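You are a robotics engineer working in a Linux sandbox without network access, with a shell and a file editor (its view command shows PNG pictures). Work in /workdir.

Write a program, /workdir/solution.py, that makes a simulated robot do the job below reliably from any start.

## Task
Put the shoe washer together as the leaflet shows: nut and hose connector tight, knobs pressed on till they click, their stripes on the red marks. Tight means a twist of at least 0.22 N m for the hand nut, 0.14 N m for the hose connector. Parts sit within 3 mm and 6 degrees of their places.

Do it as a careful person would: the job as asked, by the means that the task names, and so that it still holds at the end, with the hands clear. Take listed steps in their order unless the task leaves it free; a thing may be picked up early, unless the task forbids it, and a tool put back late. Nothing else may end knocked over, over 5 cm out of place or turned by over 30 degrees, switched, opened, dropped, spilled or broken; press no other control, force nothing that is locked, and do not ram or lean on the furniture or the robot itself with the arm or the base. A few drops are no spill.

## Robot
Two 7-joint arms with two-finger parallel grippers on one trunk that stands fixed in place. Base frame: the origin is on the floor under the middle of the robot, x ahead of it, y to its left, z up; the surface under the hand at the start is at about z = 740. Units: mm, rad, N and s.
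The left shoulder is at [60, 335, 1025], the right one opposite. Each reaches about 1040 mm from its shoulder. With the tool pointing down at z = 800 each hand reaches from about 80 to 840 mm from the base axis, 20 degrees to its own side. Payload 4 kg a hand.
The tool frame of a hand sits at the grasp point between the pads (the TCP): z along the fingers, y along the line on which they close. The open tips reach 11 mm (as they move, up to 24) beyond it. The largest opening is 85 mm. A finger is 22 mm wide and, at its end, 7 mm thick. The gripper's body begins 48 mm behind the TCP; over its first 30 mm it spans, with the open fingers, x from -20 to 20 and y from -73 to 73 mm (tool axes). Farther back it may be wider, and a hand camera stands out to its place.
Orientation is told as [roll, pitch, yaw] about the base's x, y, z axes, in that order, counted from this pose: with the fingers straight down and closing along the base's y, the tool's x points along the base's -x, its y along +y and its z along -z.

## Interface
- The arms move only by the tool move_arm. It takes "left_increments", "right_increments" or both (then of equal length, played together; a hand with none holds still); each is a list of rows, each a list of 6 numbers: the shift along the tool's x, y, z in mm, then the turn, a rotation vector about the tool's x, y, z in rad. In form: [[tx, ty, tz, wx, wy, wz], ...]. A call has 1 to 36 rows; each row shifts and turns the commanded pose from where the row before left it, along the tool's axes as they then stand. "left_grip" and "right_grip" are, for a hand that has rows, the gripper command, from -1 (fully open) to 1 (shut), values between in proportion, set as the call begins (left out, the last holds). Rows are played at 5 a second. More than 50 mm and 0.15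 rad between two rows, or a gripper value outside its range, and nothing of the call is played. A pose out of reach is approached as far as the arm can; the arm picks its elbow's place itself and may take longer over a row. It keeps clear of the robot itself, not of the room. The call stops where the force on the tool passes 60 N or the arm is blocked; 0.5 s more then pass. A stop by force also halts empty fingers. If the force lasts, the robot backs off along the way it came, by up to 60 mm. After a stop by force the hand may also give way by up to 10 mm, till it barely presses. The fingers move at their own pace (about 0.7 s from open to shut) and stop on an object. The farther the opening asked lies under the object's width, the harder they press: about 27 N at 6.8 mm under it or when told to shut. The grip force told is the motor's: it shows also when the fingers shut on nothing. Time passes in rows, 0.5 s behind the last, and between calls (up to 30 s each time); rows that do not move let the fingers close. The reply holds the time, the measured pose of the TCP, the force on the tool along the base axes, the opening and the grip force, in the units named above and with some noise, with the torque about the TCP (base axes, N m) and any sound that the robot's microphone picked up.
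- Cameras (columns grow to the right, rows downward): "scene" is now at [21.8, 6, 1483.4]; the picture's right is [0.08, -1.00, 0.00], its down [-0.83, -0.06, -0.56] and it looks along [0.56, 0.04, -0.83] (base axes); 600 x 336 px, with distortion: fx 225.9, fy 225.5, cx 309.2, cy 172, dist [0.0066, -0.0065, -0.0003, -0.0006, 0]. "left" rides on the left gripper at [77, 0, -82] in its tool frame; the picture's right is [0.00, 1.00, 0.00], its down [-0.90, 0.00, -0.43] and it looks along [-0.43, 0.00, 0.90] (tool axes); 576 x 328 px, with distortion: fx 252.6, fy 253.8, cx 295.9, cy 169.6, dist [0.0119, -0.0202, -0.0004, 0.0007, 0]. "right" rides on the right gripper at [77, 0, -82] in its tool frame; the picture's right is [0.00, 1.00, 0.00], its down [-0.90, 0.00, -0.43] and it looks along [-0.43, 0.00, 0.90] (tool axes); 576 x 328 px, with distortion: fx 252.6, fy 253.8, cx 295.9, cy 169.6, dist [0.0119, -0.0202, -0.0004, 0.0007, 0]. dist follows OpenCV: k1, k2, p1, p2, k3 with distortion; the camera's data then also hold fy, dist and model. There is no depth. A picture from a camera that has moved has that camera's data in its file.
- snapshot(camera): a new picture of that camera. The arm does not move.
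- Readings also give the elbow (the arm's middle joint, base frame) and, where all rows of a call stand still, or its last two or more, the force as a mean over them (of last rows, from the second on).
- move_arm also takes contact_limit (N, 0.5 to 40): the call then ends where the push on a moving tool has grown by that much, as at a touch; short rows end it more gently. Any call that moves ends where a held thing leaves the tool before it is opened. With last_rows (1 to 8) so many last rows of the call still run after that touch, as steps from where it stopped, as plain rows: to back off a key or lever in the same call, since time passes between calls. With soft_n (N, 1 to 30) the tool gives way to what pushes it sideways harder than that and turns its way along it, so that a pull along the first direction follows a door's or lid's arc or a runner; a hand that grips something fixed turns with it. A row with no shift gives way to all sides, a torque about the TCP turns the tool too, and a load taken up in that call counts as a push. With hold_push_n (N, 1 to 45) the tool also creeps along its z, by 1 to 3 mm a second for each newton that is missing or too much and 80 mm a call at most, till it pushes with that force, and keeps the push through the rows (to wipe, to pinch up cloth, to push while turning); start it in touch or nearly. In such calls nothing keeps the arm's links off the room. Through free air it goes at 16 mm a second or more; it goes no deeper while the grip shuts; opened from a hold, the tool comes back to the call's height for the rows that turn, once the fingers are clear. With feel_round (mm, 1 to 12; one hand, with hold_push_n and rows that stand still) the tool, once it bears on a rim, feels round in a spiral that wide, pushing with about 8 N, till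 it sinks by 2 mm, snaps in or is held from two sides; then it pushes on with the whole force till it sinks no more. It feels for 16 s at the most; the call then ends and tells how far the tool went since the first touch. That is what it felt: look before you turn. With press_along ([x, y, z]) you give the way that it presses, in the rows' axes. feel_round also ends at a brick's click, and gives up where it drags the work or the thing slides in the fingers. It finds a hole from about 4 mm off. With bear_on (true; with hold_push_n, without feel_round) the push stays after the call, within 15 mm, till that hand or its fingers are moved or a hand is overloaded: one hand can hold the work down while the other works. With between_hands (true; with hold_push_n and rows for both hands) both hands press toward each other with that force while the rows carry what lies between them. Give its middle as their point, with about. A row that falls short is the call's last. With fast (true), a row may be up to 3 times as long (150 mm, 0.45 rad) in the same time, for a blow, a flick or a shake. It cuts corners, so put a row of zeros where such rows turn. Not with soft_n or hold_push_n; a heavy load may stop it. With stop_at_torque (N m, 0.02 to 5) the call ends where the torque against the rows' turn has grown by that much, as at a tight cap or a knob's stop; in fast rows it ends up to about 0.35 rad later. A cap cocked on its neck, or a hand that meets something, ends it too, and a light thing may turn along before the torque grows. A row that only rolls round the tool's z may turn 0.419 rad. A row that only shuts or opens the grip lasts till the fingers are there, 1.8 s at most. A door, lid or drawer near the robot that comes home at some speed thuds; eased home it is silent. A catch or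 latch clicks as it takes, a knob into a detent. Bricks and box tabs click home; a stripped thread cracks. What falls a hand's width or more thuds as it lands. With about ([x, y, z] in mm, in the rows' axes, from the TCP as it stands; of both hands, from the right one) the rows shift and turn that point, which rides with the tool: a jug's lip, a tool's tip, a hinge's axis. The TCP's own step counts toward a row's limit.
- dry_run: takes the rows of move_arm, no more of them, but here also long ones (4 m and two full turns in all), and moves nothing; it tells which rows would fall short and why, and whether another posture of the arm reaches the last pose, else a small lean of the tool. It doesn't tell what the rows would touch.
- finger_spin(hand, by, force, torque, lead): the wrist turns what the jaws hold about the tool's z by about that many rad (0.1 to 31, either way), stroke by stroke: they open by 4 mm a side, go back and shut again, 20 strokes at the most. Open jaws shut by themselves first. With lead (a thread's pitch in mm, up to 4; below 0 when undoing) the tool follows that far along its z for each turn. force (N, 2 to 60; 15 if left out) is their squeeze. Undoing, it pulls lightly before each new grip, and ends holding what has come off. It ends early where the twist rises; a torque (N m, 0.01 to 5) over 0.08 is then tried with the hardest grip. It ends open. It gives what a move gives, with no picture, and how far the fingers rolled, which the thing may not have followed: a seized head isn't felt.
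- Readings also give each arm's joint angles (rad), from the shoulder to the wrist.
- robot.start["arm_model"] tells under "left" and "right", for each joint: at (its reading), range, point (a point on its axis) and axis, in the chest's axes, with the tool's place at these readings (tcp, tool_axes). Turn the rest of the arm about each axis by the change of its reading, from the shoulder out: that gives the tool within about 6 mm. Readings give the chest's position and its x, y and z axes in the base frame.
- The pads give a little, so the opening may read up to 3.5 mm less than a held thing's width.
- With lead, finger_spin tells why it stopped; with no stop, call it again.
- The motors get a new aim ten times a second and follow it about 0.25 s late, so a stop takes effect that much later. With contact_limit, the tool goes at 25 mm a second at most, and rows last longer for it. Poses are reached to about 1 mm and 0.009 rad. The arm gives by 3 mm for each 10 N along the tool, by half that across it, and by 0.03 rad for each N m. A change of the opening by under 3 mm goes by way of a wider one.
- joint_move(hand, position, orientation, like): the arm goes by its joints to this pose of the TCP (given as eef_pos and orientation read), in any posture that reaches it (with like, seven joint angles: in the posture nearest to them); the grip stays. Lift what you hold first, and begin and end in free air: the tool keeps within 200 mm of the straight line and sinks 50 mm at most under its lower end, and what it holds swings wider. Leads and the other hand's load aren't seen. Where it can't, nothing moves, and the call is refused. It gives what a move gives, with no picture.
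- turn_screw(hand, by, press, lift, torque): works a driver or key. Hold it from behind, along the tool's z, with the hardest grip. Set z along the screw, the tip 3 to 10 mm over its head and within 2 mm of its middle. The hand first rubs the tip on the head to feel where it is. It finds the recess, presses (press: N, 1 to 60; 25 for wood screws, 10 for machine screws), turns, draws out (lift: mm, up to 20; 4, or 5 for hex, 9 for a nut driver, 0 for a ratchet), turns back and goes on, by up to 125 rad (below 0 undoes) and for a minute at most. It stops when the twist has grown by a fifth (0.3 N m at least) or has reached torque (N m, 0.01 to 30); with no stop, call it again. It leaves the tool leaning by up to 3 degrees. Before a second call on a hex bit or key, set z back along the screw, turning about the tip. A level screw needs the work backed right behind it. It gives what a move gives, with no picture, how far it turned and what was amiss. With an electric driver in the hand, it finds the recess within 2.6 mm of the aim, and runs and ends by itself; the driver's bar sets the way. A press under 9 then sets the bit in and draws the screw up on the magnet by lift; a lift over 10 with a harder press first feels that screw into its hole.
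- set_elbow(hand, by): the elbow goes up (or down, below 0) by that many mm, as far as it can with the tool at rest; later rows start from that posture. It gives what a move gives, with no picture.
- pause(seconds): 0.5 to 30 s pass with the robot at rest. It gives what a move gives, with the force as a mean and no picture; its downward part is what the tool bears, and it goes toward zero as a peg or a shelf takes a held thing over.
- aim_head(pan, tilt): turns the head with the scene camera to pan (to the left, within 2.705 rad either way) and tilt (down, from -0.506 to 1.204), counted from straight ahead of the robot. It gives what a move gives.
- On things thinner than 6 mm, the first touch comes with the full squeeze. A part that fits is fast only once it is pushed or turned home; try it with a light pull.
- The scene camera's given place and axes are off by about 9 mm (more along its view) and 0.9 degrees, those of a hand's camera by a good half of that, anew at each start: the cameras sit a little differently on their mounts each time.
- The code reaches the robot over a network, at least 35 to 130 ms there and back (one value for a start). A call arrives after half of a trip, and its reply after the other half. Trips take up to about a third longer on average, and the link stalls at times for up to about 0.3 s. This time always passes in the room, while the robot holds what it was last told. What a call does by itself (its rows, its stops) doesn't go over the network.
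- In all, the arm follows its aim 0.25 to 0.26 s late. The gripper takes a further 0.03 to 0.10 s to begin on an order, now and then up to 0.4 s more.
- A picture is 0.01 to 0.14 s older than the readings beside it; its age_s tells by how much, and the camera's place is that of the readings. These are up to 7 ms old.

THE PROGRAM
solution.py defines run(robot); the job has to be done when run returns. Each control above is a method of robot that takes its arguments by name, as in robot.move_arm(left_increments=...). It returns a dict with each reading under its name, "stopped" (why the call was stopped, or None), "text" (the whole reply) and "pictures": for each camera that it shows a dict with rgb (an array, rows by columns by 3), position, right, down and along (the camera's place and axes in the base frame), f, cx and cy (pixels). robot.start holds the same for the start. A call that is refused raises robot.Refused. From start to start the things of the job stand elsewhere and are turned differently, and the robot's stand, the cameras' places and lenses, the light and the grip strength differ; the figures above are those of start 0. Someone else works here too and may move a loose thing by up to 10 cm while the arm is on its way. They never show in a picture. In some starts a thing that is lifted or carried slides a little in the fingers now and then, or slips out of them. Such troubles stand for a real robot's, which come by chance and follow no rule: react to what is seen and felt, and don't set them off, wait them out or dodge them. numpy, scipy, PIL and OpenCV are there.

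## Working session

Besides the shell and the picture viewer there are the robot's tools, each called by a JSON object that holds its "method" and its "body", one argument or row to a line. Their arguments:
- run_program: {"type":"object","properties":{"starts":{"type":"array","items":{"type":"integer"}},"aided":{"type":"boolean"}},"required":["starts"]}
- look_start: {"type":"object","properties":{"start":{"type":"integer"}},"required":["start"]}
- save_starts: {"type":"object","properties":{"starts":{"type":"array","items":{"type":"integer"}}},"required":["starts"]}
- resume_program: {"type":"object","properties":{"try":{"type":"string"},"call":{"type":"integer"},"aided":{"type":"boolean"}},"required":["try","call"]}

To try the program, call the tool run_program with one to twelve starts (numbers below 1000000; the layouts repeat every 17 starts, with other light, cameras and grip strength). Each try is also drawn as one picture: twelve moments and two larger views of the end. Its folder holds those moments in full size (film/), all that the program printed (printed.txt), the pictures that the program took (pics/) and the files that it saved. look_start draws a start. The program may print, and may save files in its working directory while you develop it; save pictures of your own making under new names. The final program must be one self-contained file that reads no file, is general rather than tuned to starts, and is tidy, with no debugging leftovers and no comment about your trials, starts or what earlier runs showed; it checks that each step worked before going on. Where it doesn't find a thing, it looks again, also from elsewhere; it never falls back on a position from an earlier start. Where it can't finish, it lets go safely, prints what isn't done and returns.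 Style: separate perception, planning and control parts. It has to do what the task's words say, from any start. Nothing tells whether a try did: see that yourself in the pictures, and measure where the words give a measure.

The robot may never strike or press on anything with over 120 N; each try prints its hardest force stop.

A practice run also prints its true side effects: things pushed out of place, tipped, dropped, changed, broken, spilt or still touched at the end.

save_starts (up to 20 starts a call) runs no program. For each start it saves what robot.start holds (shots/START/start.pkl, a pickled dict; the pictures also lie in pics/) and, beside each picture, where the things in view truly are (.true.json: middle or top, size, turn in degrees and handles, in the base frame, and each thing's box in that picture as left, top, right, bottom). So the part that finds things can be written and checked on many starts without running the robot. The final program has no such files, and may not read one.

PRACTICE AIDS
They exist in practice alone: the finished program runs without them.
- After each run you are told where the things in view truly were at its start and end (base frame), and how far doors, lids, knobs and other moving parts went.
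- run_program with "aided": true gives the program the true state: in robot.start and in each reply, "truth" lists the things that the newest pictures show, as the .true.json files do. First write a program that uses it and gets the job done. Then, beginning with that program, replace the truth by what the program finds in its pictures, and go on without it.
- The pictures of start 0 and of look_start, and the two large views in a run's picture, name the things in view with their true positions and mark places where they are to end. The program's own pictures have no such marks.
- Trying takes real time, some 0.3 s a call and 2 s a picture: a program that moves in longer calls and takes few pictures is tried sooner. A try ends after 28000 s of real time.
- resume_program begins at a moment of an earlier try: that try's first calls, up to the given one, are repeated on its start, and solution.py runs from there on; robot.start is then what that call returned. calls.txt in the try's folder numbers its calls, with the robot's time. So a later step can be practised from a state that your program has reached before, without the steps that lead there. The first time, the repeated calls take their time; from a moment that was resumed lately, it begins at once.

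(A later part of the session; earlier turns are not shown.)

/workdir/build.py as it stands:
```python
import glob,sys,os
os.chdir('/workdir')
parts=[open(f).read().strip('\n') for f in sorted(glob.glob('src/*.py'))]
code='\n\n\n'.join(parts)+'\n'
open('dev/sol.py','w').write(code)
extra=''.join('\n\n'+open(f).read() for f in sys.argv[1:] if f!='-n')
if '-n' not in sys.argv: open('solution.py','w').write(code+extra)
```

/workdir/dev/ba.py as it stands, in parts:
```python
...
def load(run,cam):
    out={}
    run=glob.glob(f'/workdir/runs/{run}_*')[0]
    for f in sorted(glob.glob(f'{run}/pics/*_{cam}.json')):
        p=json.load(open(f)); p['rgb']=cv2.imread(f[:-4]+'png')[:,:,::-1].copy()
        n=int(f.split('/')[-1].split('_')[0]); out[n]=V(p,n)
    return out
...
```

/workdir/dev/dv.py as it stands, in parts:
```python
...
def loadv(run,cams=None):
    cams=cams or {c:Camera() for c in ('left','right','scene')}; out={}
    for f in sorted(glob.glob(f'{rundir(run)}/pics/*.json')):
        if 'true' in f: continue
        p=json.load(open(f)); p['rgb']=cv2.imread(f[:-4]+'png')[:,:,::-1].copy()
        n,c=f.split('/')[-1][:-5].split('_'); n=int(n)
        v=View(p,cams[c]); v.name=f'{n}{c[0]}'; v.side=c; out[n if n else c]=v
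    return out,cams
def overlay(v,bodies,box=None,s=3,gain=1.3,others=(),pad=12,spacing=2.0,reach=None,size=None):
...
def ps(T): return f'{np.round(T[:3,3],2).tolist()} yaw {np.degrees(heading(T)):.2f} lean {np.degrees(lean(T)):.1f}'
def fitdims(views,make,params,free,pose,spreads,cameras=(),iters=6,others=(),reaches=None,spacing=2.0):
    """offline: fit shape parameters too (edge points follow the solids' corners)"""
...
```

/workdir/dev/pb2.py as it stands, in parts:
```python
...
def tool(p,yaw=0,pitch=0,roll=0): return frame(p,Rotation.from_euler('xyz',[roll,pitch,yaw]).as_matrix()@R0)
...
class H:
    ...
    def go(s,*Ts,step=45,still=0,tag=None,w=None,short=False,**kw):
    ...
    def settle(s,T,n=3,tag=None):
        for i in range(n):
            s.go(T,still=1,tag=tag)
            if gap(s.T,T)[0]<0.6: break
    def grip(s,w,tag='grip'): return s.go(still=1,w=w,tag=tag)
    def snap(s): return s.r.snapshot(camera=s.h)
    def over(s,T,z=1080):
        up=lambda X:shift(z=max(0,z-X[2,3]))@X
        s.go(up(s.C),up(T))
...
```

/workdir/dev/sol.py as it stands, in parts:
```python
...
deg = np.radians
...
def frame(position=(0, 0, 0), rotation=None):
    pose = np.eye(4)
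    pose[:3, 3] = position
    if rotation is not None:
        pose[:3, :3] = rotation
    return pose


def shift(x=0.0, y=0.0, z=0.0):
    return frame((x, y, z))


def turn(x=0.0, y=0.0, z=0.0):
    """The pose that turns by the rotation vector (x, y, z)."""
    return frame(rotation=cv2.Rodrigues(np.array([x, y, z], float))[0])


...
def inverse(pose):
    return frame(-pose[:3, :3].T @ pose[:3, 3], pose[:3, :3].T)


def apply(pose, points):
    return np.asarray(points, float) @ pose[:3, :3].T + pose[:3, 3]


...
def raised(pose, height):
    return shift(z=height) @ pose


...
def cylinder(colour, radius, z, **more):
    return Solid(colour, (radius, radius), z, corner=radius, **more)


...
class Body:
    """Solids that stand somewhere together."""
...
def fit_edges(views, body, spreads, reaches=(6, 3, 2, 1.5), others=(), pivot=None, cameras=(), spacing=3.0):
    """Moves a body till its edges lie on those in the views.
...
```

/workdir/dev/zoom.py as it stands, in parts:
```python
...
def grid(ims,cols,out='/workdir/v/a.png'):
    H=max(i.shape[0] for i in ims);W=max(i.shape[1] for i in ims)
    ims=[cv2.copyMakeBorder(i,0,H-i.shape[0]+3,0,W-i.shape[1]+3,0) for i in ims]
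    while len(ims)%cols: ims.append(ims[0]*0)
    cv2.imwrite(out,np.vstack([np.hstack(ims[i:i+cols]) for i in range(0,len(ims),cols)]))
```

View /workdir/v/a.png

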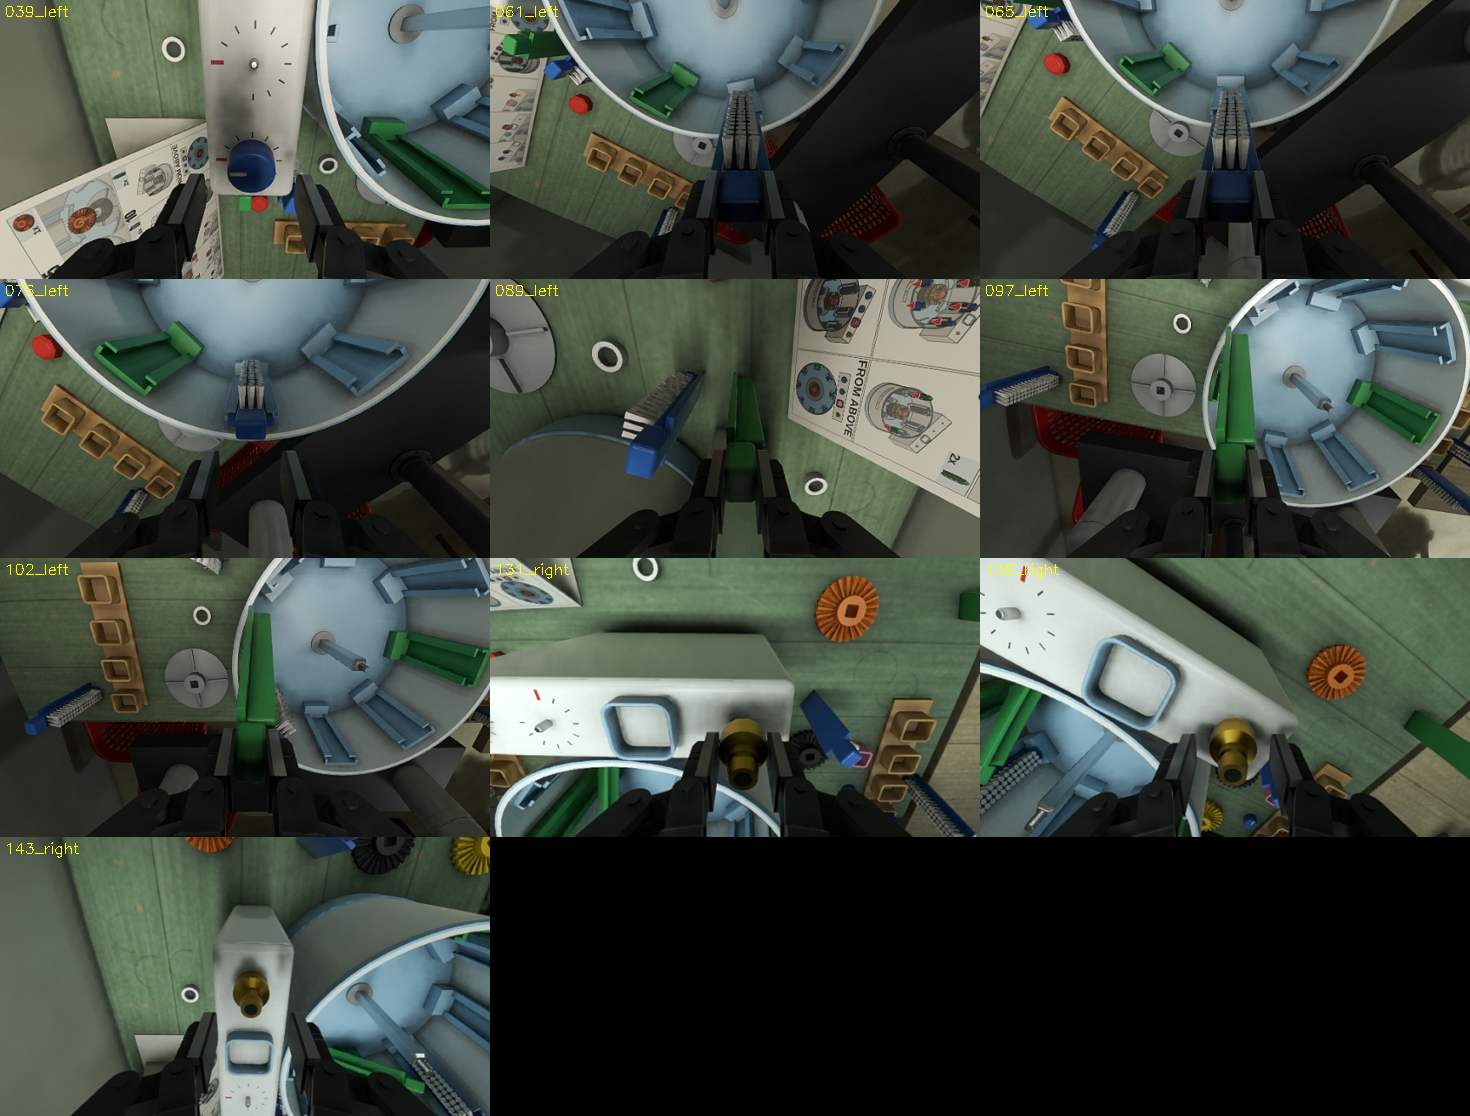

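```bash
cd /workdir/dev; cat > f5.py <<'EOF'
from dv import *
V,cams=loadv(8); cams['left'].mount,cams['right'].mount=pickle.load(open('mounts0.pkl','rb'))
V7,_=loadv(7,cams); V5,_=loadv(5,cams)
mk=lambda p:(cylinder('brass',p['R'],(0,p['h'])),cylinder('brass',p['r'],(p['h'],p['H']),edges='tu'))
p,pose=fitdims([V7[114],V7[116],V7[120],V5[91],V5[88],V5[86]],mk,dict(R=13.5,h=16,r=7,H=33),['R','h','r','H'],frame((558.3,-324.6,740)),(3,3,.01,1e-4,1e-4,1e-4))
ims=[overlay(v,[Body(mk(p),pose)],size=300,pad=8) for v in (V7[114],V5[91],V5[88])]
f=fit_edges([V[141],V[143],V[139]],Body(mk(p),frame((640.3,-100,740+238))),(.5,.5,4,1e-4,1e-4,1e-4),(4,3,2,2,1.5)); print(ps(f.pose),f.share)
ims+=[overlay(v,[Body(mk(p),f.pose)],size=300,pad=8) for v in (V[141],V[143])]
grid(ims,5)
EOF
python3 f5.py
```

```text
{'R': (14.07, 0.05), 'h': (13.06, 0.13), 'r': (6.93, 0.06), 'H': (33.37, 0.13)} [560.34, -326.26, 740.0] yaw 0.00 lean 0.0 share 0.52
[641.96, -100.78, 974.85] yaw 0.00 lean 0.0 0.9054878048780488
```

View /workdir/v/a.png

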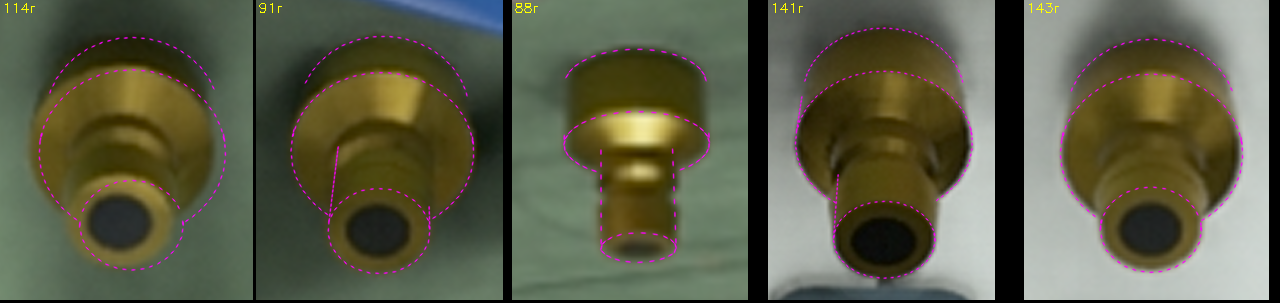

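```bash
cd /workdir; cat > dev/e4.py <<'EOF'
W=frame((450.3,0,740))
def pick(h,T,w,z=1050,back=40):
    h.go(still=1,w=w); h.over(T@shift(z=-back),z); h.go(T@shift(z=-back),still=1); h.go(T,contact_limit=8); h.settle(T); h.grip(0); G=h.T.copy()
    h.go(raised(h.C,20),still=3); h.snap(); return G
def onto(h,P,G,low,yaw,w,z=1050):
    g=inverse(P)@G
    at=lambda z:W@shift(z=z)@turn(z=deg(yaw))@g
    h.over(at(245),z); h.settle(at(232)); h.snap()
    r=h.go(at(low),contact_limit=6,still=2,tag=f'onto{low}',touch=True); print('bottom',(h.T@inverse(g))[2,3]-740)
    h.go(still=4,w=w,tag='open'); h.go(h.C@shift(z=-25),raised(h.C@shift(z=-25),max(20,1040-h.C[2,3]))); h.snap()
def strokes(h,axis,G,span,w,lead,n,squeeze):
    at=lambda a,dz:frame(axis)@shift(z=dz)@turn(z=a)@inverse(frame(axis))@G
    dz=0
    for k in range(n):
        h.go(still=1,w=w+12); h.go(*[at(a,dz) for a in np.linspace(-span/2 if k else 0,span/2,int(span/.12)+1)[1:]],short=True,still=1); h.go(still=1,w=w-squeeze)
        A=np.linspace(0,span,int(span/.06)+1)[1:]
        r=h.go(*[at(span/2-a,dz-lead*a/2/np.pi) for a in A],short=True,still=3,stop_at_torque=0.1,tag=f'stroke{k}',touch=True)
        dz=max(dz-lead*span/2/np.pi,-9.5)
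        if r['stopped']: return True
def tighten(h,axis,n,limit):
    h.go(still=1,w=0,touch=True)
    for k in range(n):
        r=h.go(frame(axis)@turn(z=-0.02)@inverse(frame(axis))@h.C,still=3,tag='tight',touch=True)
        if r[h.h+'_wrist_torque'][2]>limit or 'heard' in r: break
def run(robot):
    L,R=H(robot,'left'),H(robot,'right'); LP,RP=tool((400,330,1100),0.5),tool((400,-330,1100),-0.5)
    R.go(RP)
    G=pick(L,tool((354.3,258.3,740+23),deg(49),deg(28))@shift(z=-11),65); onto(L,frame((354.3,258.3,740))@turn(z=deg(-86.2)),G,100,0,60); L.over(LP)
    G=pick(R,tool((447.7,-232,740+40),deg(100)),60); onto(R,frame((447.7,-232,740))@turn(z=deg(100)),G,143,180,55); R.over(RP)
    G=pick(L,tool((492.6,232,740+26),deg(315)),50); onto(L,frame((492.6,232,740)),G,157,180,50); L.over(LP)
    G=pick(R,tool((707,-254,740+40),deg(176)),60,z=1030); onto(R,frame((707,-254,740))@turn(z=deg(176)),G,143,180,55,z=1030)
    T=tool((760,37,740+11),deg(75),deg(35))@shift(z=-15)
    R.go(still=1,w=50); R.over(T@shift(z=-300),1050); R.go(T@shift(z=-300)); R.go(T@shift(z=-30),still=1); R.go(T,contact_limit=6,tag='sp'); R.settle(T); R.grip(0); G=R.T.copy(); R.go(raised(R.C,20)); R.go(R.C@shift(z=-300))
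    onto(R,frame((760,37,740))@turn(z=deg(75)),G,168,200,50)
    G=pick(R,tool((291,-239,740+40),deg(55)),60); onto(R,frame((291,-239,740))@turn(z=deg(55)),G,184,180,55); R.over(RP)
    P=frame((620.7,325.2,740))@turn(z=deg(168.3+22.5)); G=pick(L,P@tool((0,0,26),0),58); g=inverse(P)@G
    at=lambda z:W@shift(z=z)@turn(z=deg(135))@g
    L.over(at(245)); L.settle(at(234)); L.snap(); L.go(at(210),contact_limit=4,still=2,tag='nut touch'); print('bottom',(L.T@inverse(g))[2,3]-740)
    strokes(L,W[:3,3],L.C.copy(),np.pi/2,39,2,22,3); L.snap(); tighten(L,W[:3,3],25,1.5); L.grip(55); L.go(raised(L.C,40)); L.snap(); L.over(LP)
    P=frame((558.3,-324.6,740)); G=pick(R,tool((558.3,-324.6,740+12),deg(200),deg(15))@shift(z=-16.5),45); g=inverse(P)@G
    at=lambda z:W@shift(190,-100,234+z)@g
    R.over(at(20),1030); R.settle(at(18)); R.go(at(-3),contact_limit=4,still=2,tag='conn touch'); print('bottom',(R.T@inverse(g))[2,3]-974)
    A=apply(W,(190,-100,0)); strokes(R,A,R.C.copy(),1.2,28.5,2.5,24,3); R.snap(); tighten(R,A,25,1.5); R.grip(45); R.go(raised(R.C,40)); R.snap()
EOF
python3 build.py dev/pb2.py dev/e4.py;  python3 -c "import solution"
```

```text
(no output)
```

{"method": "run_program", "body": {
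  "starts": [17],
  "aided": true
}}

```text
start 17: the program ran to its end; ended at 789 s after 363 calls; force stops 0; side effects: none; picture: runs/009_start17/film.png
truly, at the start (base frame, mm): shoe washer middle [482.0, 0.0, 863.0], turned -90.0 degrees; wall brush middle [415.0, 527.0, 825.0], turned 37.0 degrees; wall brush middle [325.0, 496.0, 825.0], turned -11.0 degrees; lint filter middle [649.0, 195.0, 825.0], turned 89.0 degrees; wall brush middle [581.0, 200.0, 825.0], turned -111.0 degrees; wall brush middle [290.0, -410.0, 835.0], turned -90.0 degrees; wall brush middle [366.0, -465.0, 825.0], turned 172.0 degrees; lint filter middle [719.0, -444.0, 825.0], turned 17.0 degrees; wall brush middle [552.0, -230.0, 825.0], turned -35.0 degrees; wash disc middle [354.0, 258.0, 755.0], turned -86.0 degrees; black brush ring middle [448.0, -232.0, 755.0], turned -80.0 degrees; orange brush ring middle [707.0, -254.0, 755.0], turned 86.0 degrees; spindle spacer middle [493.0, 232.0, 748.0], turned -99.0 degrees; yellow brush ring middle [291.0, -239.0, 755.0], turned -35.0 degrees; soap cup middle [448.0, -326.0, 758.0], turned -97.0 degrees; hand nut middle [621.0, 325.0, 751.0], turned 168.0 degrees
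truly, at the end (base frame, mm): shoe washer middle [482.0, 0.0, 863.0], turned -90.0 degrees; wall brush middle [415.0, 527.0, 825.0], turned 37.0 degrees; wall brush middle [325.0, 496.0, 825.0], turned -11.0 degrees; lint filter middle [649.0, 195.0, 825.0], turned 89.0 degrees; wall brush middle [581.0, 200.0, 825.0], turned -111.0 degrees; wall brush middle [290.0, -410.0, 835.0], turned -90.0 degrees; wall brush middle [366.0, -465.0, 825.0], turned 172.0 degrees; lint filter middle [719.0, -444.0, 825.0], turned 17.0 degrees; wall brush middle [552.0, -230.0, 825.0], turned -35.0 degrees; wash disc middle [450.0, 0.0, 819.0], turned 3.0 degrees; black brush ring middle [450.0, 0.0, 849.0], turned 3.0 degrees; spindle spacer middle [760.0, 37.0, 748.0], turned 160.0 degrees; orange brush ring middle [450.0, 0.0, 895.0], turned 90.0 degrees; yellow brush ring middle [450.0, 0.0, 925.0], turned 90.0 degrees; soap cup middle [448.0, -326.0, 758.0], turned -97.0 degrees; hand nut middle [450.0, 0.0, 968.0], turned -91.0 degrees
9, 1006.6] err [-0.05, -0.04, 0.0] [-1, 2, 3] F [-2.35, 0.0, 0.31] M [0.0, 0.02, 0.17] w 28.2 31.9  
tight r t 763.7 [636.0, -101.8, 1006.5] err [-0.11, -0.02, -0.1] [-1, 2, 10] F [-0.18, -0.18, 0.0] M [-0.02, 0.0, 0.22] w 28.2 31.5  
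tight r t 765.2 [636.0, -101.8, 1006.5] err [-0.08, -0.1, -0.1] [-1, 2, 6] F [0.1, -0.53, -0.09] M [-0.01, 0.01, 0.16] w 28.2 31.3  
tight r t 766.6 [635.9, -101.7, 1006.5] err [-0.15, -0.09, -0.1] [-1, 2, 6] F [-0.1, 0.23, 0.16] M [0.01, 0.02, 0.2] w 28.2 32.2  
tight r t 768.1 [635.9, -101.6, 1006.5] err [-0.11, -0.07, -0.1] [-1, 2, 8] F [-0.25, 0.26, -0.02] M [0.0, -0.03, 0.22] w 28.2 32.3  
tight r t 769.5 [635.9, -101.5, 1006.5] err [-0.09, -0.06, -0.1] [-1, 2, 7] F [0.14, -0.14, -0.06] M [0.02, -0.03, 0.21] w 28.2 31.7  
tight r t 770.9 [635.8, -101.4, 1006.5] err [-0.16, -0.05, -0.1] [-1, 2, 8] F [0.15, -0.56, -0.27] M [0.01, 0.02, 0.22] w 28.2 31.5  
tight r t 772.3 [635.8, -101.4, 1006.5] err [-0.13, -0.13, -0.1] [0, 1, 9] F [0.33, -0.19, 0.28] M [-0.02, -0.01, 0.31] w 28.2 31.5  
tight r t 773.8 [635.9, -101.6, 1006.5] err [-0.01, -0.42, -0.1] [0, 1, 8] F [0.05, 0.34, -0.06] M [0.01, -0.03, 0.23] w 28.2 31.4  
tight r t 775.3 [635.9, -101.5, 1006.5] err [0.02, -0.41, -0.1] [-2, 1, 7] F [-0.21, -2.25, 0.1] M [0.0, 0.01, 0.24] w 28.2 31.7  
tight r t 776.8 [635.9, -101.4, 1006.5] err [0.04, -0.4, -0.1] [-2, 0, 11] F [0.26, -1.34, 0.02] M [-0.01, 0.02, 0.34] w 28.2 31.7  
tight r t 778.2 [635.9, -101.3, 1006.5] err [0.06, -0.39, -0.1] [-2, -1, 18] F [0.86, -1.04, -0.31] M [-0.02, -0.04, 0.45] w 28.2 32.3  
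tight r t 779.6 [635.8, -101.2, 1006.5] err [-0.03, -0.38, -0.1] [-2, 0, 12] F [0.04, -0.77, 0.07] M [0.02, 0.01, 0.39] w 28.2 31.9  
tight r t 781.1 [635.9, -101.1, 1006.5] err [0.09, -0.37, -0.1] [-2, 0, 9] F [0.33, -0.04, -0.04] M [0.0, -0.04, 0.42] w 28.7 31.8  
tight r t 782.5 [635.9, -101.1, 1006.5] err [0.1, -0.46, -0.1] [-2, 0, 15] F [0.22, -0.89, 0.17] M [-0.02, -0.03, 0.36] w 28.7 32.1  
tight r t 783.9 [635.9, -100.9, 1006.5] err [0.11, -0.35, -0.1] [-2, 0, 7] F [0.07, -0.61, 0.03] M [0.0, -0.03, 0.38] w 28.7 32.6  
tight r t 785.4 [635.9, -100.8, 1006.5] err [0.13, -0.34, -0.1] [-2, 0, 14] F [0.31, -0.65, 0.04] M [0.0, -0.01, 0.38] w 28.7 32.6  
tight r t 786.8 [635.9, -100.7, 1006.4] err [0.13, -0.33, -0.2] [0, 0, 8] F [0.02, -0.19, -0.01] M [0.0, -0.01, 0.31] w 28.7 32.9  
grip r t 787.8 [635.9, -100.7, 1006.5] err [0.07, -0.16, -0.05] [0, 0, 0] F [-0.04, 0.05, -0.01] M [0.0, -0.02, -0.04] w 44.7 0.0
```

```bash
cd /workdir; sed -E 's/err \[[^]]*\] //' runs/009_start17/printed.txt | cut -c1-230 | head -110; ls runs/009_start17/pics/*.png | xargs -n1 basename | tr '\n' ' '
```

```text
grip l t 12.4 [358.2, 262.5, 773.1] [0, 0, 0] F [0.04, 0.1, 0.4] M [-0.08, 0.15, 0.0] w 45.7 32.1  
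onto100 l t 27.9 [445.7, 3.8, 873.0] [-1, -1, -2] F [3.01, 0.55, -0.94] M [0.01, -0.01, 0.0] w 45.7 32.3  
bottom 99.90574518292419
open l t 29.6 [444.6, 3.5, 873.1] [0, 0, -1] F [0.54, -0.27, -0.31] M [0.01, 0.0, -0.01] w 59.9 0.0  
grip r t 51.2 [448.2, -232.5, 780.9] [-4, 0, 2] F [-0.01, 0.09, 0.15] M [-0.03, -0.03, 0.02] w 39.8 32.3  
onto143 r t 64.6 [450.7, 0.5, 925.1] [-2, 0, 0] F [1.32, -2.37, -0.69] M [0.0, -0.02, 0.0] w 39.8 32.1  
bottom 144.20089099043707
open r t 66.2 [449.7, 1.3, 924.8] [-1, 0, 0] F [0.05, -0.39, 0.02] M [0.03, 0.0, -0.01] w 55.1 0.1  
grip l t 91.4 [492.0, 232.5, 765.6] [1, 0, 1] F [0.18, -0.09, 0.07] M [-0.03, 0.02, -0.01] w 34.7 32.9  
onto157 l t 107.0 [450.5, 0.9, 923.4] [1, 1, -2] F [-0.06, -0.36, -0.07] M [0.04, 0.0, 0.02] w 34.7 32.7  
bottom 157.80160730545424
open l t 108.6 [450.6, 0.8, 923.4] [1, 1, -1] F [0.06, 0.02, -0.05] M [0.02, 0.01, 0.0] w 50.6 0.0  
grip r t 126.5 [706.8, -253.3, 780.2] [0, 0, -3] F [0.26, 0.01, 0.21] M [0.01, -0.03, 0.0] w 40.1 32.1  
onto143 r t 139.4 [450.3, 0.2, 923.6] [0, 4, 1] F [-1.6, -2.36, 0.4] M [-0.06, 0.01, 0.02] w 40.1 32.8  
bottom 143.39931516104946
open r t 141.0 [451.3, 1.5, 923.5] [0, 2, 1] F [-0.08, -0.28, -0.27] M [0.01, 0.02, -0.02] w 55.4 0.2  
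sp r t 149.6 [546.8, 50.8, 1042.5] [490, 371, 1226] F [0.6, -0.5, -0.2] M [0.01, -0.06, -0.01] w 50.2 0.1  [('right hand out of reach, approached as far as the arm can', 'row 1 (row 1: joint 6 at its end (1 is at the shoulder); sh
grip r t 153.5 [561.2, 48.6, 1018.4] [-1, 1, 0] F [0.17, -0.1, -0.21] M [0.03, -0.02, -0.02] w 0.0 24.9  
onto168 r t 166.1 [554.6, -168.2, 1185.5] [1, -3, 0] F [0.1, -0.06, -0.09] M [0.0, 0.01, 0.02] w 0.0 24.3  
bottom 166.95187578937225
open r t 167.9 [554.7, -168.2, 1185.4] [0, -2, 0] F [-0.07, -0.31, 0.05] M [-0.02, 0.01, -0.02] w 49.6 0.1  
grip r t 185.8 [291.7, -239.0, 779.6] [-2, 0, -1] F [0.03, -0.23, 2.35] M [-0.01, 0.02, 0.04] w 39.8 33.0  
onto184 r t 198.7 [449.5, -0.0, 962.6] [3, 1, 2] F [-0.52, -0.04, -0.49] M [-0.01, 0.04, 0.02] w 39.8 32.4  
bottom 182.9980787847437
open r t 200.3 [449.5, 0.5, 963.0] [-3, 1, 1] F [-0.07, -0.17, -0.02] M [-0.01, 0.0, 0.02] w 55.6 0.0  
grip l t 222.0 [620.2, 325.5, 766.5] [-4, -1, -3] F [-0.22, -0.08, 0.09] M [0.02, -0.01, 0.04] w 45.2 32.2  
nut touch l t 232.2 [449.7, 0.5, 989.9] [-1, -1, 2] F [0.1, 0.4, 1.1] M [-0.01, 0.05, -0.02] w 45.2 32.5 stopped in row 1 (left hand): the force on the tool changed by as much as w 
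bottom 223.4009266557415
stroke0 l t 244.2 [450.1, -1.5, 990.4] [1, -5, 1] F [-0.11, -0.1, 0.59] M [0.02, 0.01, 0.0] w 45.1 26.8  
stroke1 l t 256.3 [450.2, -1.3, 989.5] [-1, -6, 5] F [3.22, -1.6, 0.26] M [0.04, -0.04, -0.03] w 45.1 26.1  
stroke2 l t 268.2 [450.1, 0.1, 989.1] [1, 1, 0] F [-0.18, -0.03, 3.18] M [0.03, 0.01, 0.05] w 45.2 26.3  
stroke3 l t 281.4 [450.0, -0.4, 988.5] [3, -3, 7] F [-0.3, -0.39, 0.62] M [0.02, -0.51, -0.01] w 45.2 31.6  
stroke4 l t 293.4 [450.3, -0.1, 987.3] [1, 4, 3] F [0.68, -2.92, 0.35] M [-0.03, 0.03, 0.04] w 45.2 26.3  
stroke5 l t 306.8 [450.1, 0.1, 987.6] [1, -5, 3] F [-0.81, 0.18, -0.15] M [-0.03, 0.02, -0.01] w 45.3 32.6  
stroke6 l t 318.7 [450.0, -0.3, 986.2] [-1, -1, 3] F [0.16, -2.87, -1.37] M [-0.01, 0.02, 0.05] w 45.4 26.7  
stroke7 l t 333.4 [450.0, -0.5, 986.5] [1, 1, 3] F [0.38, -2.81, 0.1] M [-0.05, 0.03, 0.04] w 45.2 26.1  
stroke8 l t 346.4 [450.1, -0.5, 985.3] [-3, -1, 1] F [1.03, -4.76, 0.02] M [-0.05, -0.02, 0.04] w 45.3 32.5  
stroke9 l t 359.1 [450.0, -0.6, 986.6] [-1, -3, 1] F [0.43, -3.36, 2.84] M [-0.13, 0.15, 0.03] w 45.3 26.7  
stroke10 l t 371.5 [449.9, -0.4, 984.6] [1, -1, 1] F [0.11, -2.72, 0.33] M [-0.02, 0.01, 0.05] w 45.2 32.7  
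stroke11 l t 383.4 [450.1, -0.5, 984.7] [-3, -1, 2] F [0.91, -3.2, 0.22] M [-0.03, 0.01, 0.0] w 45.3 26.8  
stroke12 l t 395.7 [450.1, 0.1, 984.1] [-2, -2, 1] F [-0.27, -0.7, 2.75] M [0.0, 0.05, 0.01] w 45.4 25.8  
stroke13 l t 408.4 [450.1, -0.4, 983.4] [-4, -1, -4] F [1.4, -4.61, 0.13] M [0.0, -0.01, 0.03] w 45.1 26.1  
stroke14 l t 420.9 [450.1, 0.1, 983.0] [-2, 1, 3] F [-0.02, -2.49, 0.0] M [0.02, 0.02, 0.05] w 45.2 31.9  
stroke15 l t 433.1 [450.0, -0.3, 982.5] [1, 1, 0] F [0.31, -3.26, 0.84] M [-0.1, 0.0, 0.03] w 45.2 26.0  
stroke16 l t 445.6 [450.1, -0.1, 981.8] [1, 2, 5] F [0.33, -3.1, 0.19] M [-0.01, -0.01, 0.03] w 45.1 26.3  
stroke17 l t 458.2 [450.1, -0.1, 981.9] [1, -1, 1] F [-0.61, 0.03, 2.46] M [0.01, 0.04, 0.02] w 45.2 32.0  
stroke18 l t 471.1 [450.1, -0.8, 980.8] [-1, -1, 3] F [1.39, -4.58, 0.06] M [-0.05, -0.02, 0.04] w 45.0 26.4  
stroke19 l t 484.0 [450.2, -0.2, 980.6] [1, 2, 5] F [0.85, -3.98, 0.14] M [0.0, 0.08, 0.02] w 45.4 32.8  
stroke20 l t 496.5 [450.1, -0.7, 980.0] [1, -1, 5] F [3.74, -4.97, -0.5] M [-0.22, 0.05, 0.01] w 45.3 26.2  
stroke21 l t 509.7 [450.0, 0.7, 981.8] [1, -1, 1] F [0.12, -1.19, 2.91] M [0.02, 0.03, 0.03] w 45.2 32.3  
tight l t 512.1 [450.0, 0.7, 981.8] [1, -1, -3] F [-0.32, -0.36, 4.72] M [0.0, 0.08, 0.06] w 45.2 32.4  
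tight l t 513.5 [450.0, 0.6, 981.8] [6, -1, -2] F [-0.04, -0.8, 2.58] M [-0.02, 0.0, 0.0] w 45.2 32.2  
tight l t 515.0 [450.0, 0.6, 981.8] [6, -1, 0] F [0.13, -0.7, 2.88] M [-0.03, 0.01, 0.02] w 45.2 31.8  
tight l t 516.4 [450.0, 0.6, 981.8] [5, -1, 1] F [0.28, -0.85, 3.04] M [0.03, -0.01, 0.03] w 45.2 32.7  
tight l t 517.8 [450.0, 0.6, 981.7] [5, -1, -2] F [0.09, -0.63, 4.61] M [0.0, 0.02, 0.05] w 45.2 32.6  
tight l t 519.2 [450.1, 0.6, 981.7] [5, -1, 1] F [-0.23, -0.36, 4.71] M [0.01, 0.07, 0.02] w 45.2 32.7  
tight l t 520.7 [450.1, 0.6, 981.7] [5, -1, -2] F [-0.11, -0.49, 4.57] M [0.02, 0.0, 0.06] w 45.2 32.2  
tight l t 522.1 [450.1, 0.6, 981.7] [5, -1, 1] F [-0.15, -0.57, 4.71] M [0.05, 0.04, 0.02] w 45.2 32.2  
tight l t 523.6 [450.1, 0.6, 981.7] [5, -2, 2] F [-0.21, -0.55, 4.63] M [0.02, 0.01, 0.02] w 45.2 32.2  
tight l t 525.0 [450.1, 0.6, 981.7] [3, -1, -3] F [0.07, -0.85, 3.25] M [0.04, 0.0, 0.07] w 45.2 33.2  
tight l t 526.5 [450.1, 0.6, 981.7] [3, -1, 0] F [-0.01, -1.06, 3.08] M [0.0, 0.03, 0.0] w 45.2 32.4  
tight l t 527.9 [450.1, 0.6, 981.7] [4, -2, -3] F [-0.61, -1.1, 3.14] M [-0.05, -0.01, -0.01] w 45.2 33.0  
tight l t 529.3 [450.1, 0.5, 981.7] [4, -2, -1] F [-0.39, -1.33, 3.16] M [-0.02, 0.01, 0.01] w 45.2 32.2  
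tight l t 530.7 [450.1, 0.5, 981.7] [5, -4, -3] F [-1.14, 1.15, 3.88] M [-0.06, -0.09, 0.04] w 45.2 32.2  
tight l t 532.1 [450.1, 0.5, 981.7] [6, -7, -1] F [-0.87, 1.34, 3.91] M [-0.06, -0.08, 0.02] w 45.2 32.2  
tight l t 533.6 [450.1, 0.5, 981.7] [5, -5, 2] F [1.51, -0.69, 2.75] M [0.0, -0.28, 0.03] w 45.2 32.0  
tight l t 535.0 [450.1, 0.5, 981.7] [2, -4, -2] F [-0.1, -0.03, 3.37] M [-0.09, -0.52, 0.03] w 45.2 32.3  
tight l t 536.5 [450.1, 0.6, 981.7] [2, -5, 2] F [1.81, -0.62, 3.15] M [-0.01, -0.03, 0.03] w 45.2 32.3  
tight l t 537.9 [450.2, 0.6, 981.7] [0, -3, -4] F [1.46, -0.41, 2.78] M [-0.03, -0.11, 0.03] w 45.2 32.2  
tight l t 539.3 [450.1, 0.5, 981.7] [6, -6, -2] F [1.76, -0.75, 2.97] M [-0.12, -0.11, 0.03] w 45.2 32.3  
tight l t 540.8 [450.1, 0.5, 981.7] [4, -6, 2] F [1.89, -0.27, 2.94] M [-0.04, -0.13, 0.03] w 45.2 32.8  
tight l t 542.2 [450.2, 0.5, 981.7] [2, -5, 0] F [2.11, -0.66, 2.82] M [-0.03, -0.2, -0.02] w 45.2 32.2  
tight l t 543.6 [450.1, 0.5, 981.6] [1, -7, -1] F [2.68, -0.52, 3.11] M [-0.01, -0.05, 0.04] w 45.2 32.4  
tight l t 545.0 [450.2, 0.5, 981.6] [2, -5, -4] F [2.55, -0.73, 1.51] M [-0.02, -0.23, 0.04] w 45.2 32.7  
tight l t 546.5 [450.2, 0.5, 981.6] [0, -5, -3] F [2.6, -0.43, 2.35] M [-0.08, -0.42, 0.04] w 45.2 32.0  
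grip l t 547.5 [449.4, 0.2, 980.8] [4, 1, -2] F [0.62, -0.16, 0.59] M [-0.03, 0.01, 0.04] w 55.1 0.1  
grip r t 564.7 [554.2, -325.9, 767.8] [0, 0, -4] F [-0.02, 0.01, 0.15] M [0.0, 0.03, 0.05] w 28.2 33.0  
conn touch r t 573.6 [636.4, -101.3, 1014.7] [-2, 2, 3] F [-1.1, -0.4, -0.3] M [0.02, -0.02, 0.02] w 28.2 32.7 stopped in row 1 (right hand): the force on the tool changed by as much as  
bottom 12.891619950339532
stroke0 r t 584.3 [636.2, -99.0, 1014.6] [-1, -5, -3] F [4.99, 1.11, -0.08] M [0.05, -0.14, 0.01] w 28.0 11.4  
stroke1 r t 594.8 [636.2, -99.2, 1014.3] [3, 0, -2] F [-0.47, 3.13, 0.05] M [0.02, 0.03, 0.02] w 28.0 11.1  
stroke2 r t 605.7 [637.2, -99.3, 1013.6] [1, 1, 3] F [-0.3, 0.62, -0.25] M [0.05, 0.02, -0.05] w 28.0 11.0  
stroke3 r t 617.3 [636.7, -99.3, 1012.7] [6, 9, 5] F [-0.76, 0.87, -0.36] M [0.03, 0.08, -0.04] w 27.8 11.0  
stroke4 r t 628.3 [636.6, -99.0, 1012.6] [-1, 4, -5] F [-0.11, 1.12, 0.05] M [0.05, -0.03, -0.01] w 28.5 12.0  
stroke5 r t 638.5 [635.8, -99.1, 1012.6] [2, 4, -1] F [-3.59, 1.29, 1.78] M [-0.01, 0.07, 0.06] w 28.7 12.5  
stroke6 r t 649.0 [636.1, -99.1, 1011.6] [4, 2, 3] F [-3.44, 1.16, -0.31] M [0.01, 0.05, 0.04] w 29.0 12.5  
stroke7 r t 659.1 [636.4, -99.3, 1011.4] [-2, 0, -2] F [-1.78, 3.49, -0.05] M [0.07, 0.04, 0.0] w 28.1 9.3  
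stroke8 r t 669.7 [636.0, -99.1, 1010.7] [3, 0, -2] F [-0.42, 3.31, 0.02] M [0.01, 0.05, 0.03] w 28.8 12.6  
stroke9 r t 680.0 [635.6, -99.1, 1010.8] [5, 5, 7] F [-3.57, 0.84, 0.95] M [0.02, 0.06, 0.02] w 29.0 11.8  
stroke10 r t 690.5 [636.2, -99.1, 1009.5] [3, 0, -1] F [0.15, 3.04, -0.12] M [0.05, 0.0, 0.07] w 28.2 12.3  
stroke11 r t 701.2 [636.5, -99.2, 1009.7] [1, 3, 4] F [-1.16, 2.45, -0.35] M [0.01, 0.03, 0.05] w 28.2 11.9  
stroke12 r t 711.7 [636.1, -99.0, 1009.2] [-3, 5, 0] F [-2.72, 2.47, 0.96] M [0.11, 0.06, 0.06] w 28.1 11.3  
stroke13 r t 722.6 [636.8, -99.3, 1008.7] [3, 0, 3] F [-0.47, 2.74, 0.27] M [0.02, 0.0, 0.02] w 28.5 11.5  
stroke14 r t 732.8 [636.3, -99.0, 1008.1] [2, 4, 1] F [-2.39, 1.84, 0.15] M [0.06, 0.1, 0.0] w 28.7 10.9  
stroke15 r t 743.0 [636.3, -99.1, 1008.0] [1, -2, -1] F [0.75, 2.82, 1.95] M [0.03, 0.01, 0.01] w 28.7 12.5  
stroke16 r t 749.9 [636.5, -102.5, 1006.6] [-3, 8, 892] F [-0.5, -1.1, -0.4] M [-0.01, 0.0, 0.07] w 28.2 10.2 stopped in row 6 (right hand): the torque grew by the amount asked; the com 
tight r t 752.3 [636.4, -102.4, 1006.6] [0, 0, 5] F [0.06, 0.18, 0.26] M [-0.04, -0.03, 0.15] w 28.2 31.8  
tight r t 753.7 [636.4, -102.4, 1006.6] [0, 0, 7] F [0.08, 0.19, 0.28] M [0.01, -0.02, 0.14] w 28.2 31.6  
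tight r t 755.1 [636.3, -102.3, 1006.6] [0, 0, 3] F [0.26, 0.02, 0.18] M [-0.02, -0.03, 0.15] w 28.2 31.5  
tight r t 756.6 [636.3, -102.2, 1006.6] [-2, -1, 4] F [0.07, -0.15, 0.03] M [-0.03, -0.02, 0.16] w 28.2 31.2  
tight r t 758.0 [636.2, -102.1, 1006.6] [-2, -1, 3] F [0.4, -0.11, -0.05] M [0.0, -0.01, 0.11] w 28.2 31.3  
tight r t 759.5 [636.2, -102.1, 1006.6] [-1, 2, 7] F [-1.47, -0.72, 2.16] M [0.04, 0.02, 0.17] w 28.2 31.8  
tight r t 760.9 [636.2, -102.0, 1006.6] [0, 0, 6] F [-0.04, -0.09, 0.18] M [0.01, 0.02, 0.18] w 28.2 31.8  
tight r t 762.3 [636.1, -101.9, 1006.6] [-1, 2, 3] F [-2.35, 0.0, 0.31] M [0.0, 0.02, 0.17] w 28.2 31.9  
tight r t 763.7 [636.0, -101.8, 1006.5] [-1, 2, 10] F [-0.18, -0.18, 0.0] M [-0.02, 0.0, 0.22] w 28.2 31.5  
tight r t 765.2 [636.0, -101.8, 1006.5] [-1, 2, 6] F [0.1, -0.53, -0.09] M [-0.01, 0.01, 0.16] w 28.2 31.3  
tight r t 766.6 [635.9, -101.7, 1006.5] [-1, 2, 6] F [-0.1, 0.23, 0.16] M [0.01, 0.02, 0.2] w 28.2 32.2  
tight r t 768.1 [635.9, -101.6, 1006.5] [-1, 2, 8] F [-0.25, 0.26, -0.02] M [0.0, -0.03, 0.22] w 28.2 32.3  
tight r t 769.5 [635.9, -101.5, 1006.5] [-1, 2, 7] F [0.14, -0.14, -0.06] M [0.02, -0.03, 0.21] w 28.2 31.7  
tight r t 770.9 [635.8, -101.4, 1006.5] [-1, 2, 8] F [0.15, -0.56, -0.27] M [0.01, 0.02, 0.22] w 28.2 31.5  
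000_left.png 000_right.png 000_scene.png 011_left.png 017_left.png 022_left.png 035_right.png 041_right.png 046_right.png 062_left.png 068_left.png 073_left.png 084_right.png 091_right.png 096_right.png 114_right.png 119_right.png 130_right.png 136_right.png 140_right.png 153_left.png 159_left.png 262_left.png 292_left.png 303_right.png 382_right.png 412_right.png 
```

```bash
cd /workdir; grep '^sp' runs/009_start17/printed.txt; sed -n 88,106p runs/009_start17/calls.txt | cut -c1-220; python3 - <<'EOF'
import pickle
s=pickle.load(open('shots/0/start.pkl','rb'))
for k in s:
    if k not in('pictures','text','arm_model'): print(k,s[k])
import json
print(json.dumps(s['arm_model']['left']))
EOF
```

```text
sp r t 149.6 [546.8, 50.8, 1042.5] err [-215.43, 5.49, 279.21] [490, 371, 1226] F [0.6, -0.5, -0.2] M [0.01, -0.06, -0.01] w 50.2 0.1  [('right hand out of reach, approached as far as the arm can', 'row 1 (row 1: joint 6 at its end (1 is at the shoulder); short by 22.0 mm and 0.087 rad)')]
88 156.0 s move_arm
89 160.2 s move_arm
90 161.3 s move_arm
91 162.3 s move_arm
92 162.5 s snapshot
93 166.1 s move_arm
94 167.9 s move_arm
95 168.9 s move_arm
96 169.0 s snapshot
97 170.0 s move_arm
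98 176.6 s move_arm
99 178.6 s move_arm
100 180.9 s move_arm
101 181.9 s move_arm
102 183.0 s move_arm
103 184.0 s move_arm
104 185.8 s move_arm
105 187.2 s move_arm
106 187.3 s snapshot
stopped None
time 0.0
left_eef_pos [427.4, 169.8, 1095.7]
left_orientation [0.0, 0.0, 0.0]
left_ft_force [-0.2, 0.6, -0.6]
left_wrist_torque [-0.02, 0.0, 0.03]
left_opening 85.1
left_grasp_force 0.1
left_joint angles [-0.066, 0.267, -0.637, 1.443, 0.159, 1.482, 2.574]
left_elbow [166.3, 342.1, 1432.7]
right_eef_pos [410.1, -208.1, 1142.5]
right_orientation [0.002, -0.002, 0.0]
right_ft_force [-0.3, -0.3, -0.1]
right_wrist_torque [0.02, 0.01, -0.03]
right_opening 85.5
right_grasp_force 0.0
right_joint angles [-0.38, 0.229, -0.925, 1.382, 0.182, 1.618, 2.618]
right_elbow [140.6, -371.8, 1436.8]
chest position [0.2, -0.2, 1024.9]
chest axes [[1.0, -0.0002, 0.0], [0.0002, 1.0, 0.0], [0.0, 0.0, 1.0]]
head pan, tilt [0.077, 0.979]
{"at": [-0.0672, 0.26704, -0.63757, 1.44374, 0.1583, 1.48266, 2.57436], "range": [[-3.05433, 3.05433], [-2.19911, 2.19911], [-3.05433, 3.05433], [0.03491, 2.53073], [-3.05433, 3.05433], [-2.04204, 2.04204], [-3.05433, 3.05433]], "point": [[60.0, 330.0, -128.4], [59.6, 335.4, 0.0], [114.6, 345.4, 202.9], [166.7, 343.8, 406.9], [338.4, 226.9, 389.5], [427.3, 170.0, 380.2], [427.2, 169.9, 212.7]], "axis": [[0.0, 0.0, -1.0], [-0.0671, 0.9977, 0.0], [0.2632, 0.0177, 0.9646], [0.519, 0.8402, -0.157], [0.8401, -0.5353, -0.088], [0.5374, 0.8433, 0.0], [0.0, -0.0001, -1.0]], "slides": [false, false, false, false, false, false, false], "tcp": [427.2, 169.9, 70.7], "tool_axes": [[-1.0, 0.0001, 0.0], [0.0001, 1.0, -0.0001], [0.0, -0.0001, -1.0]]}
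```

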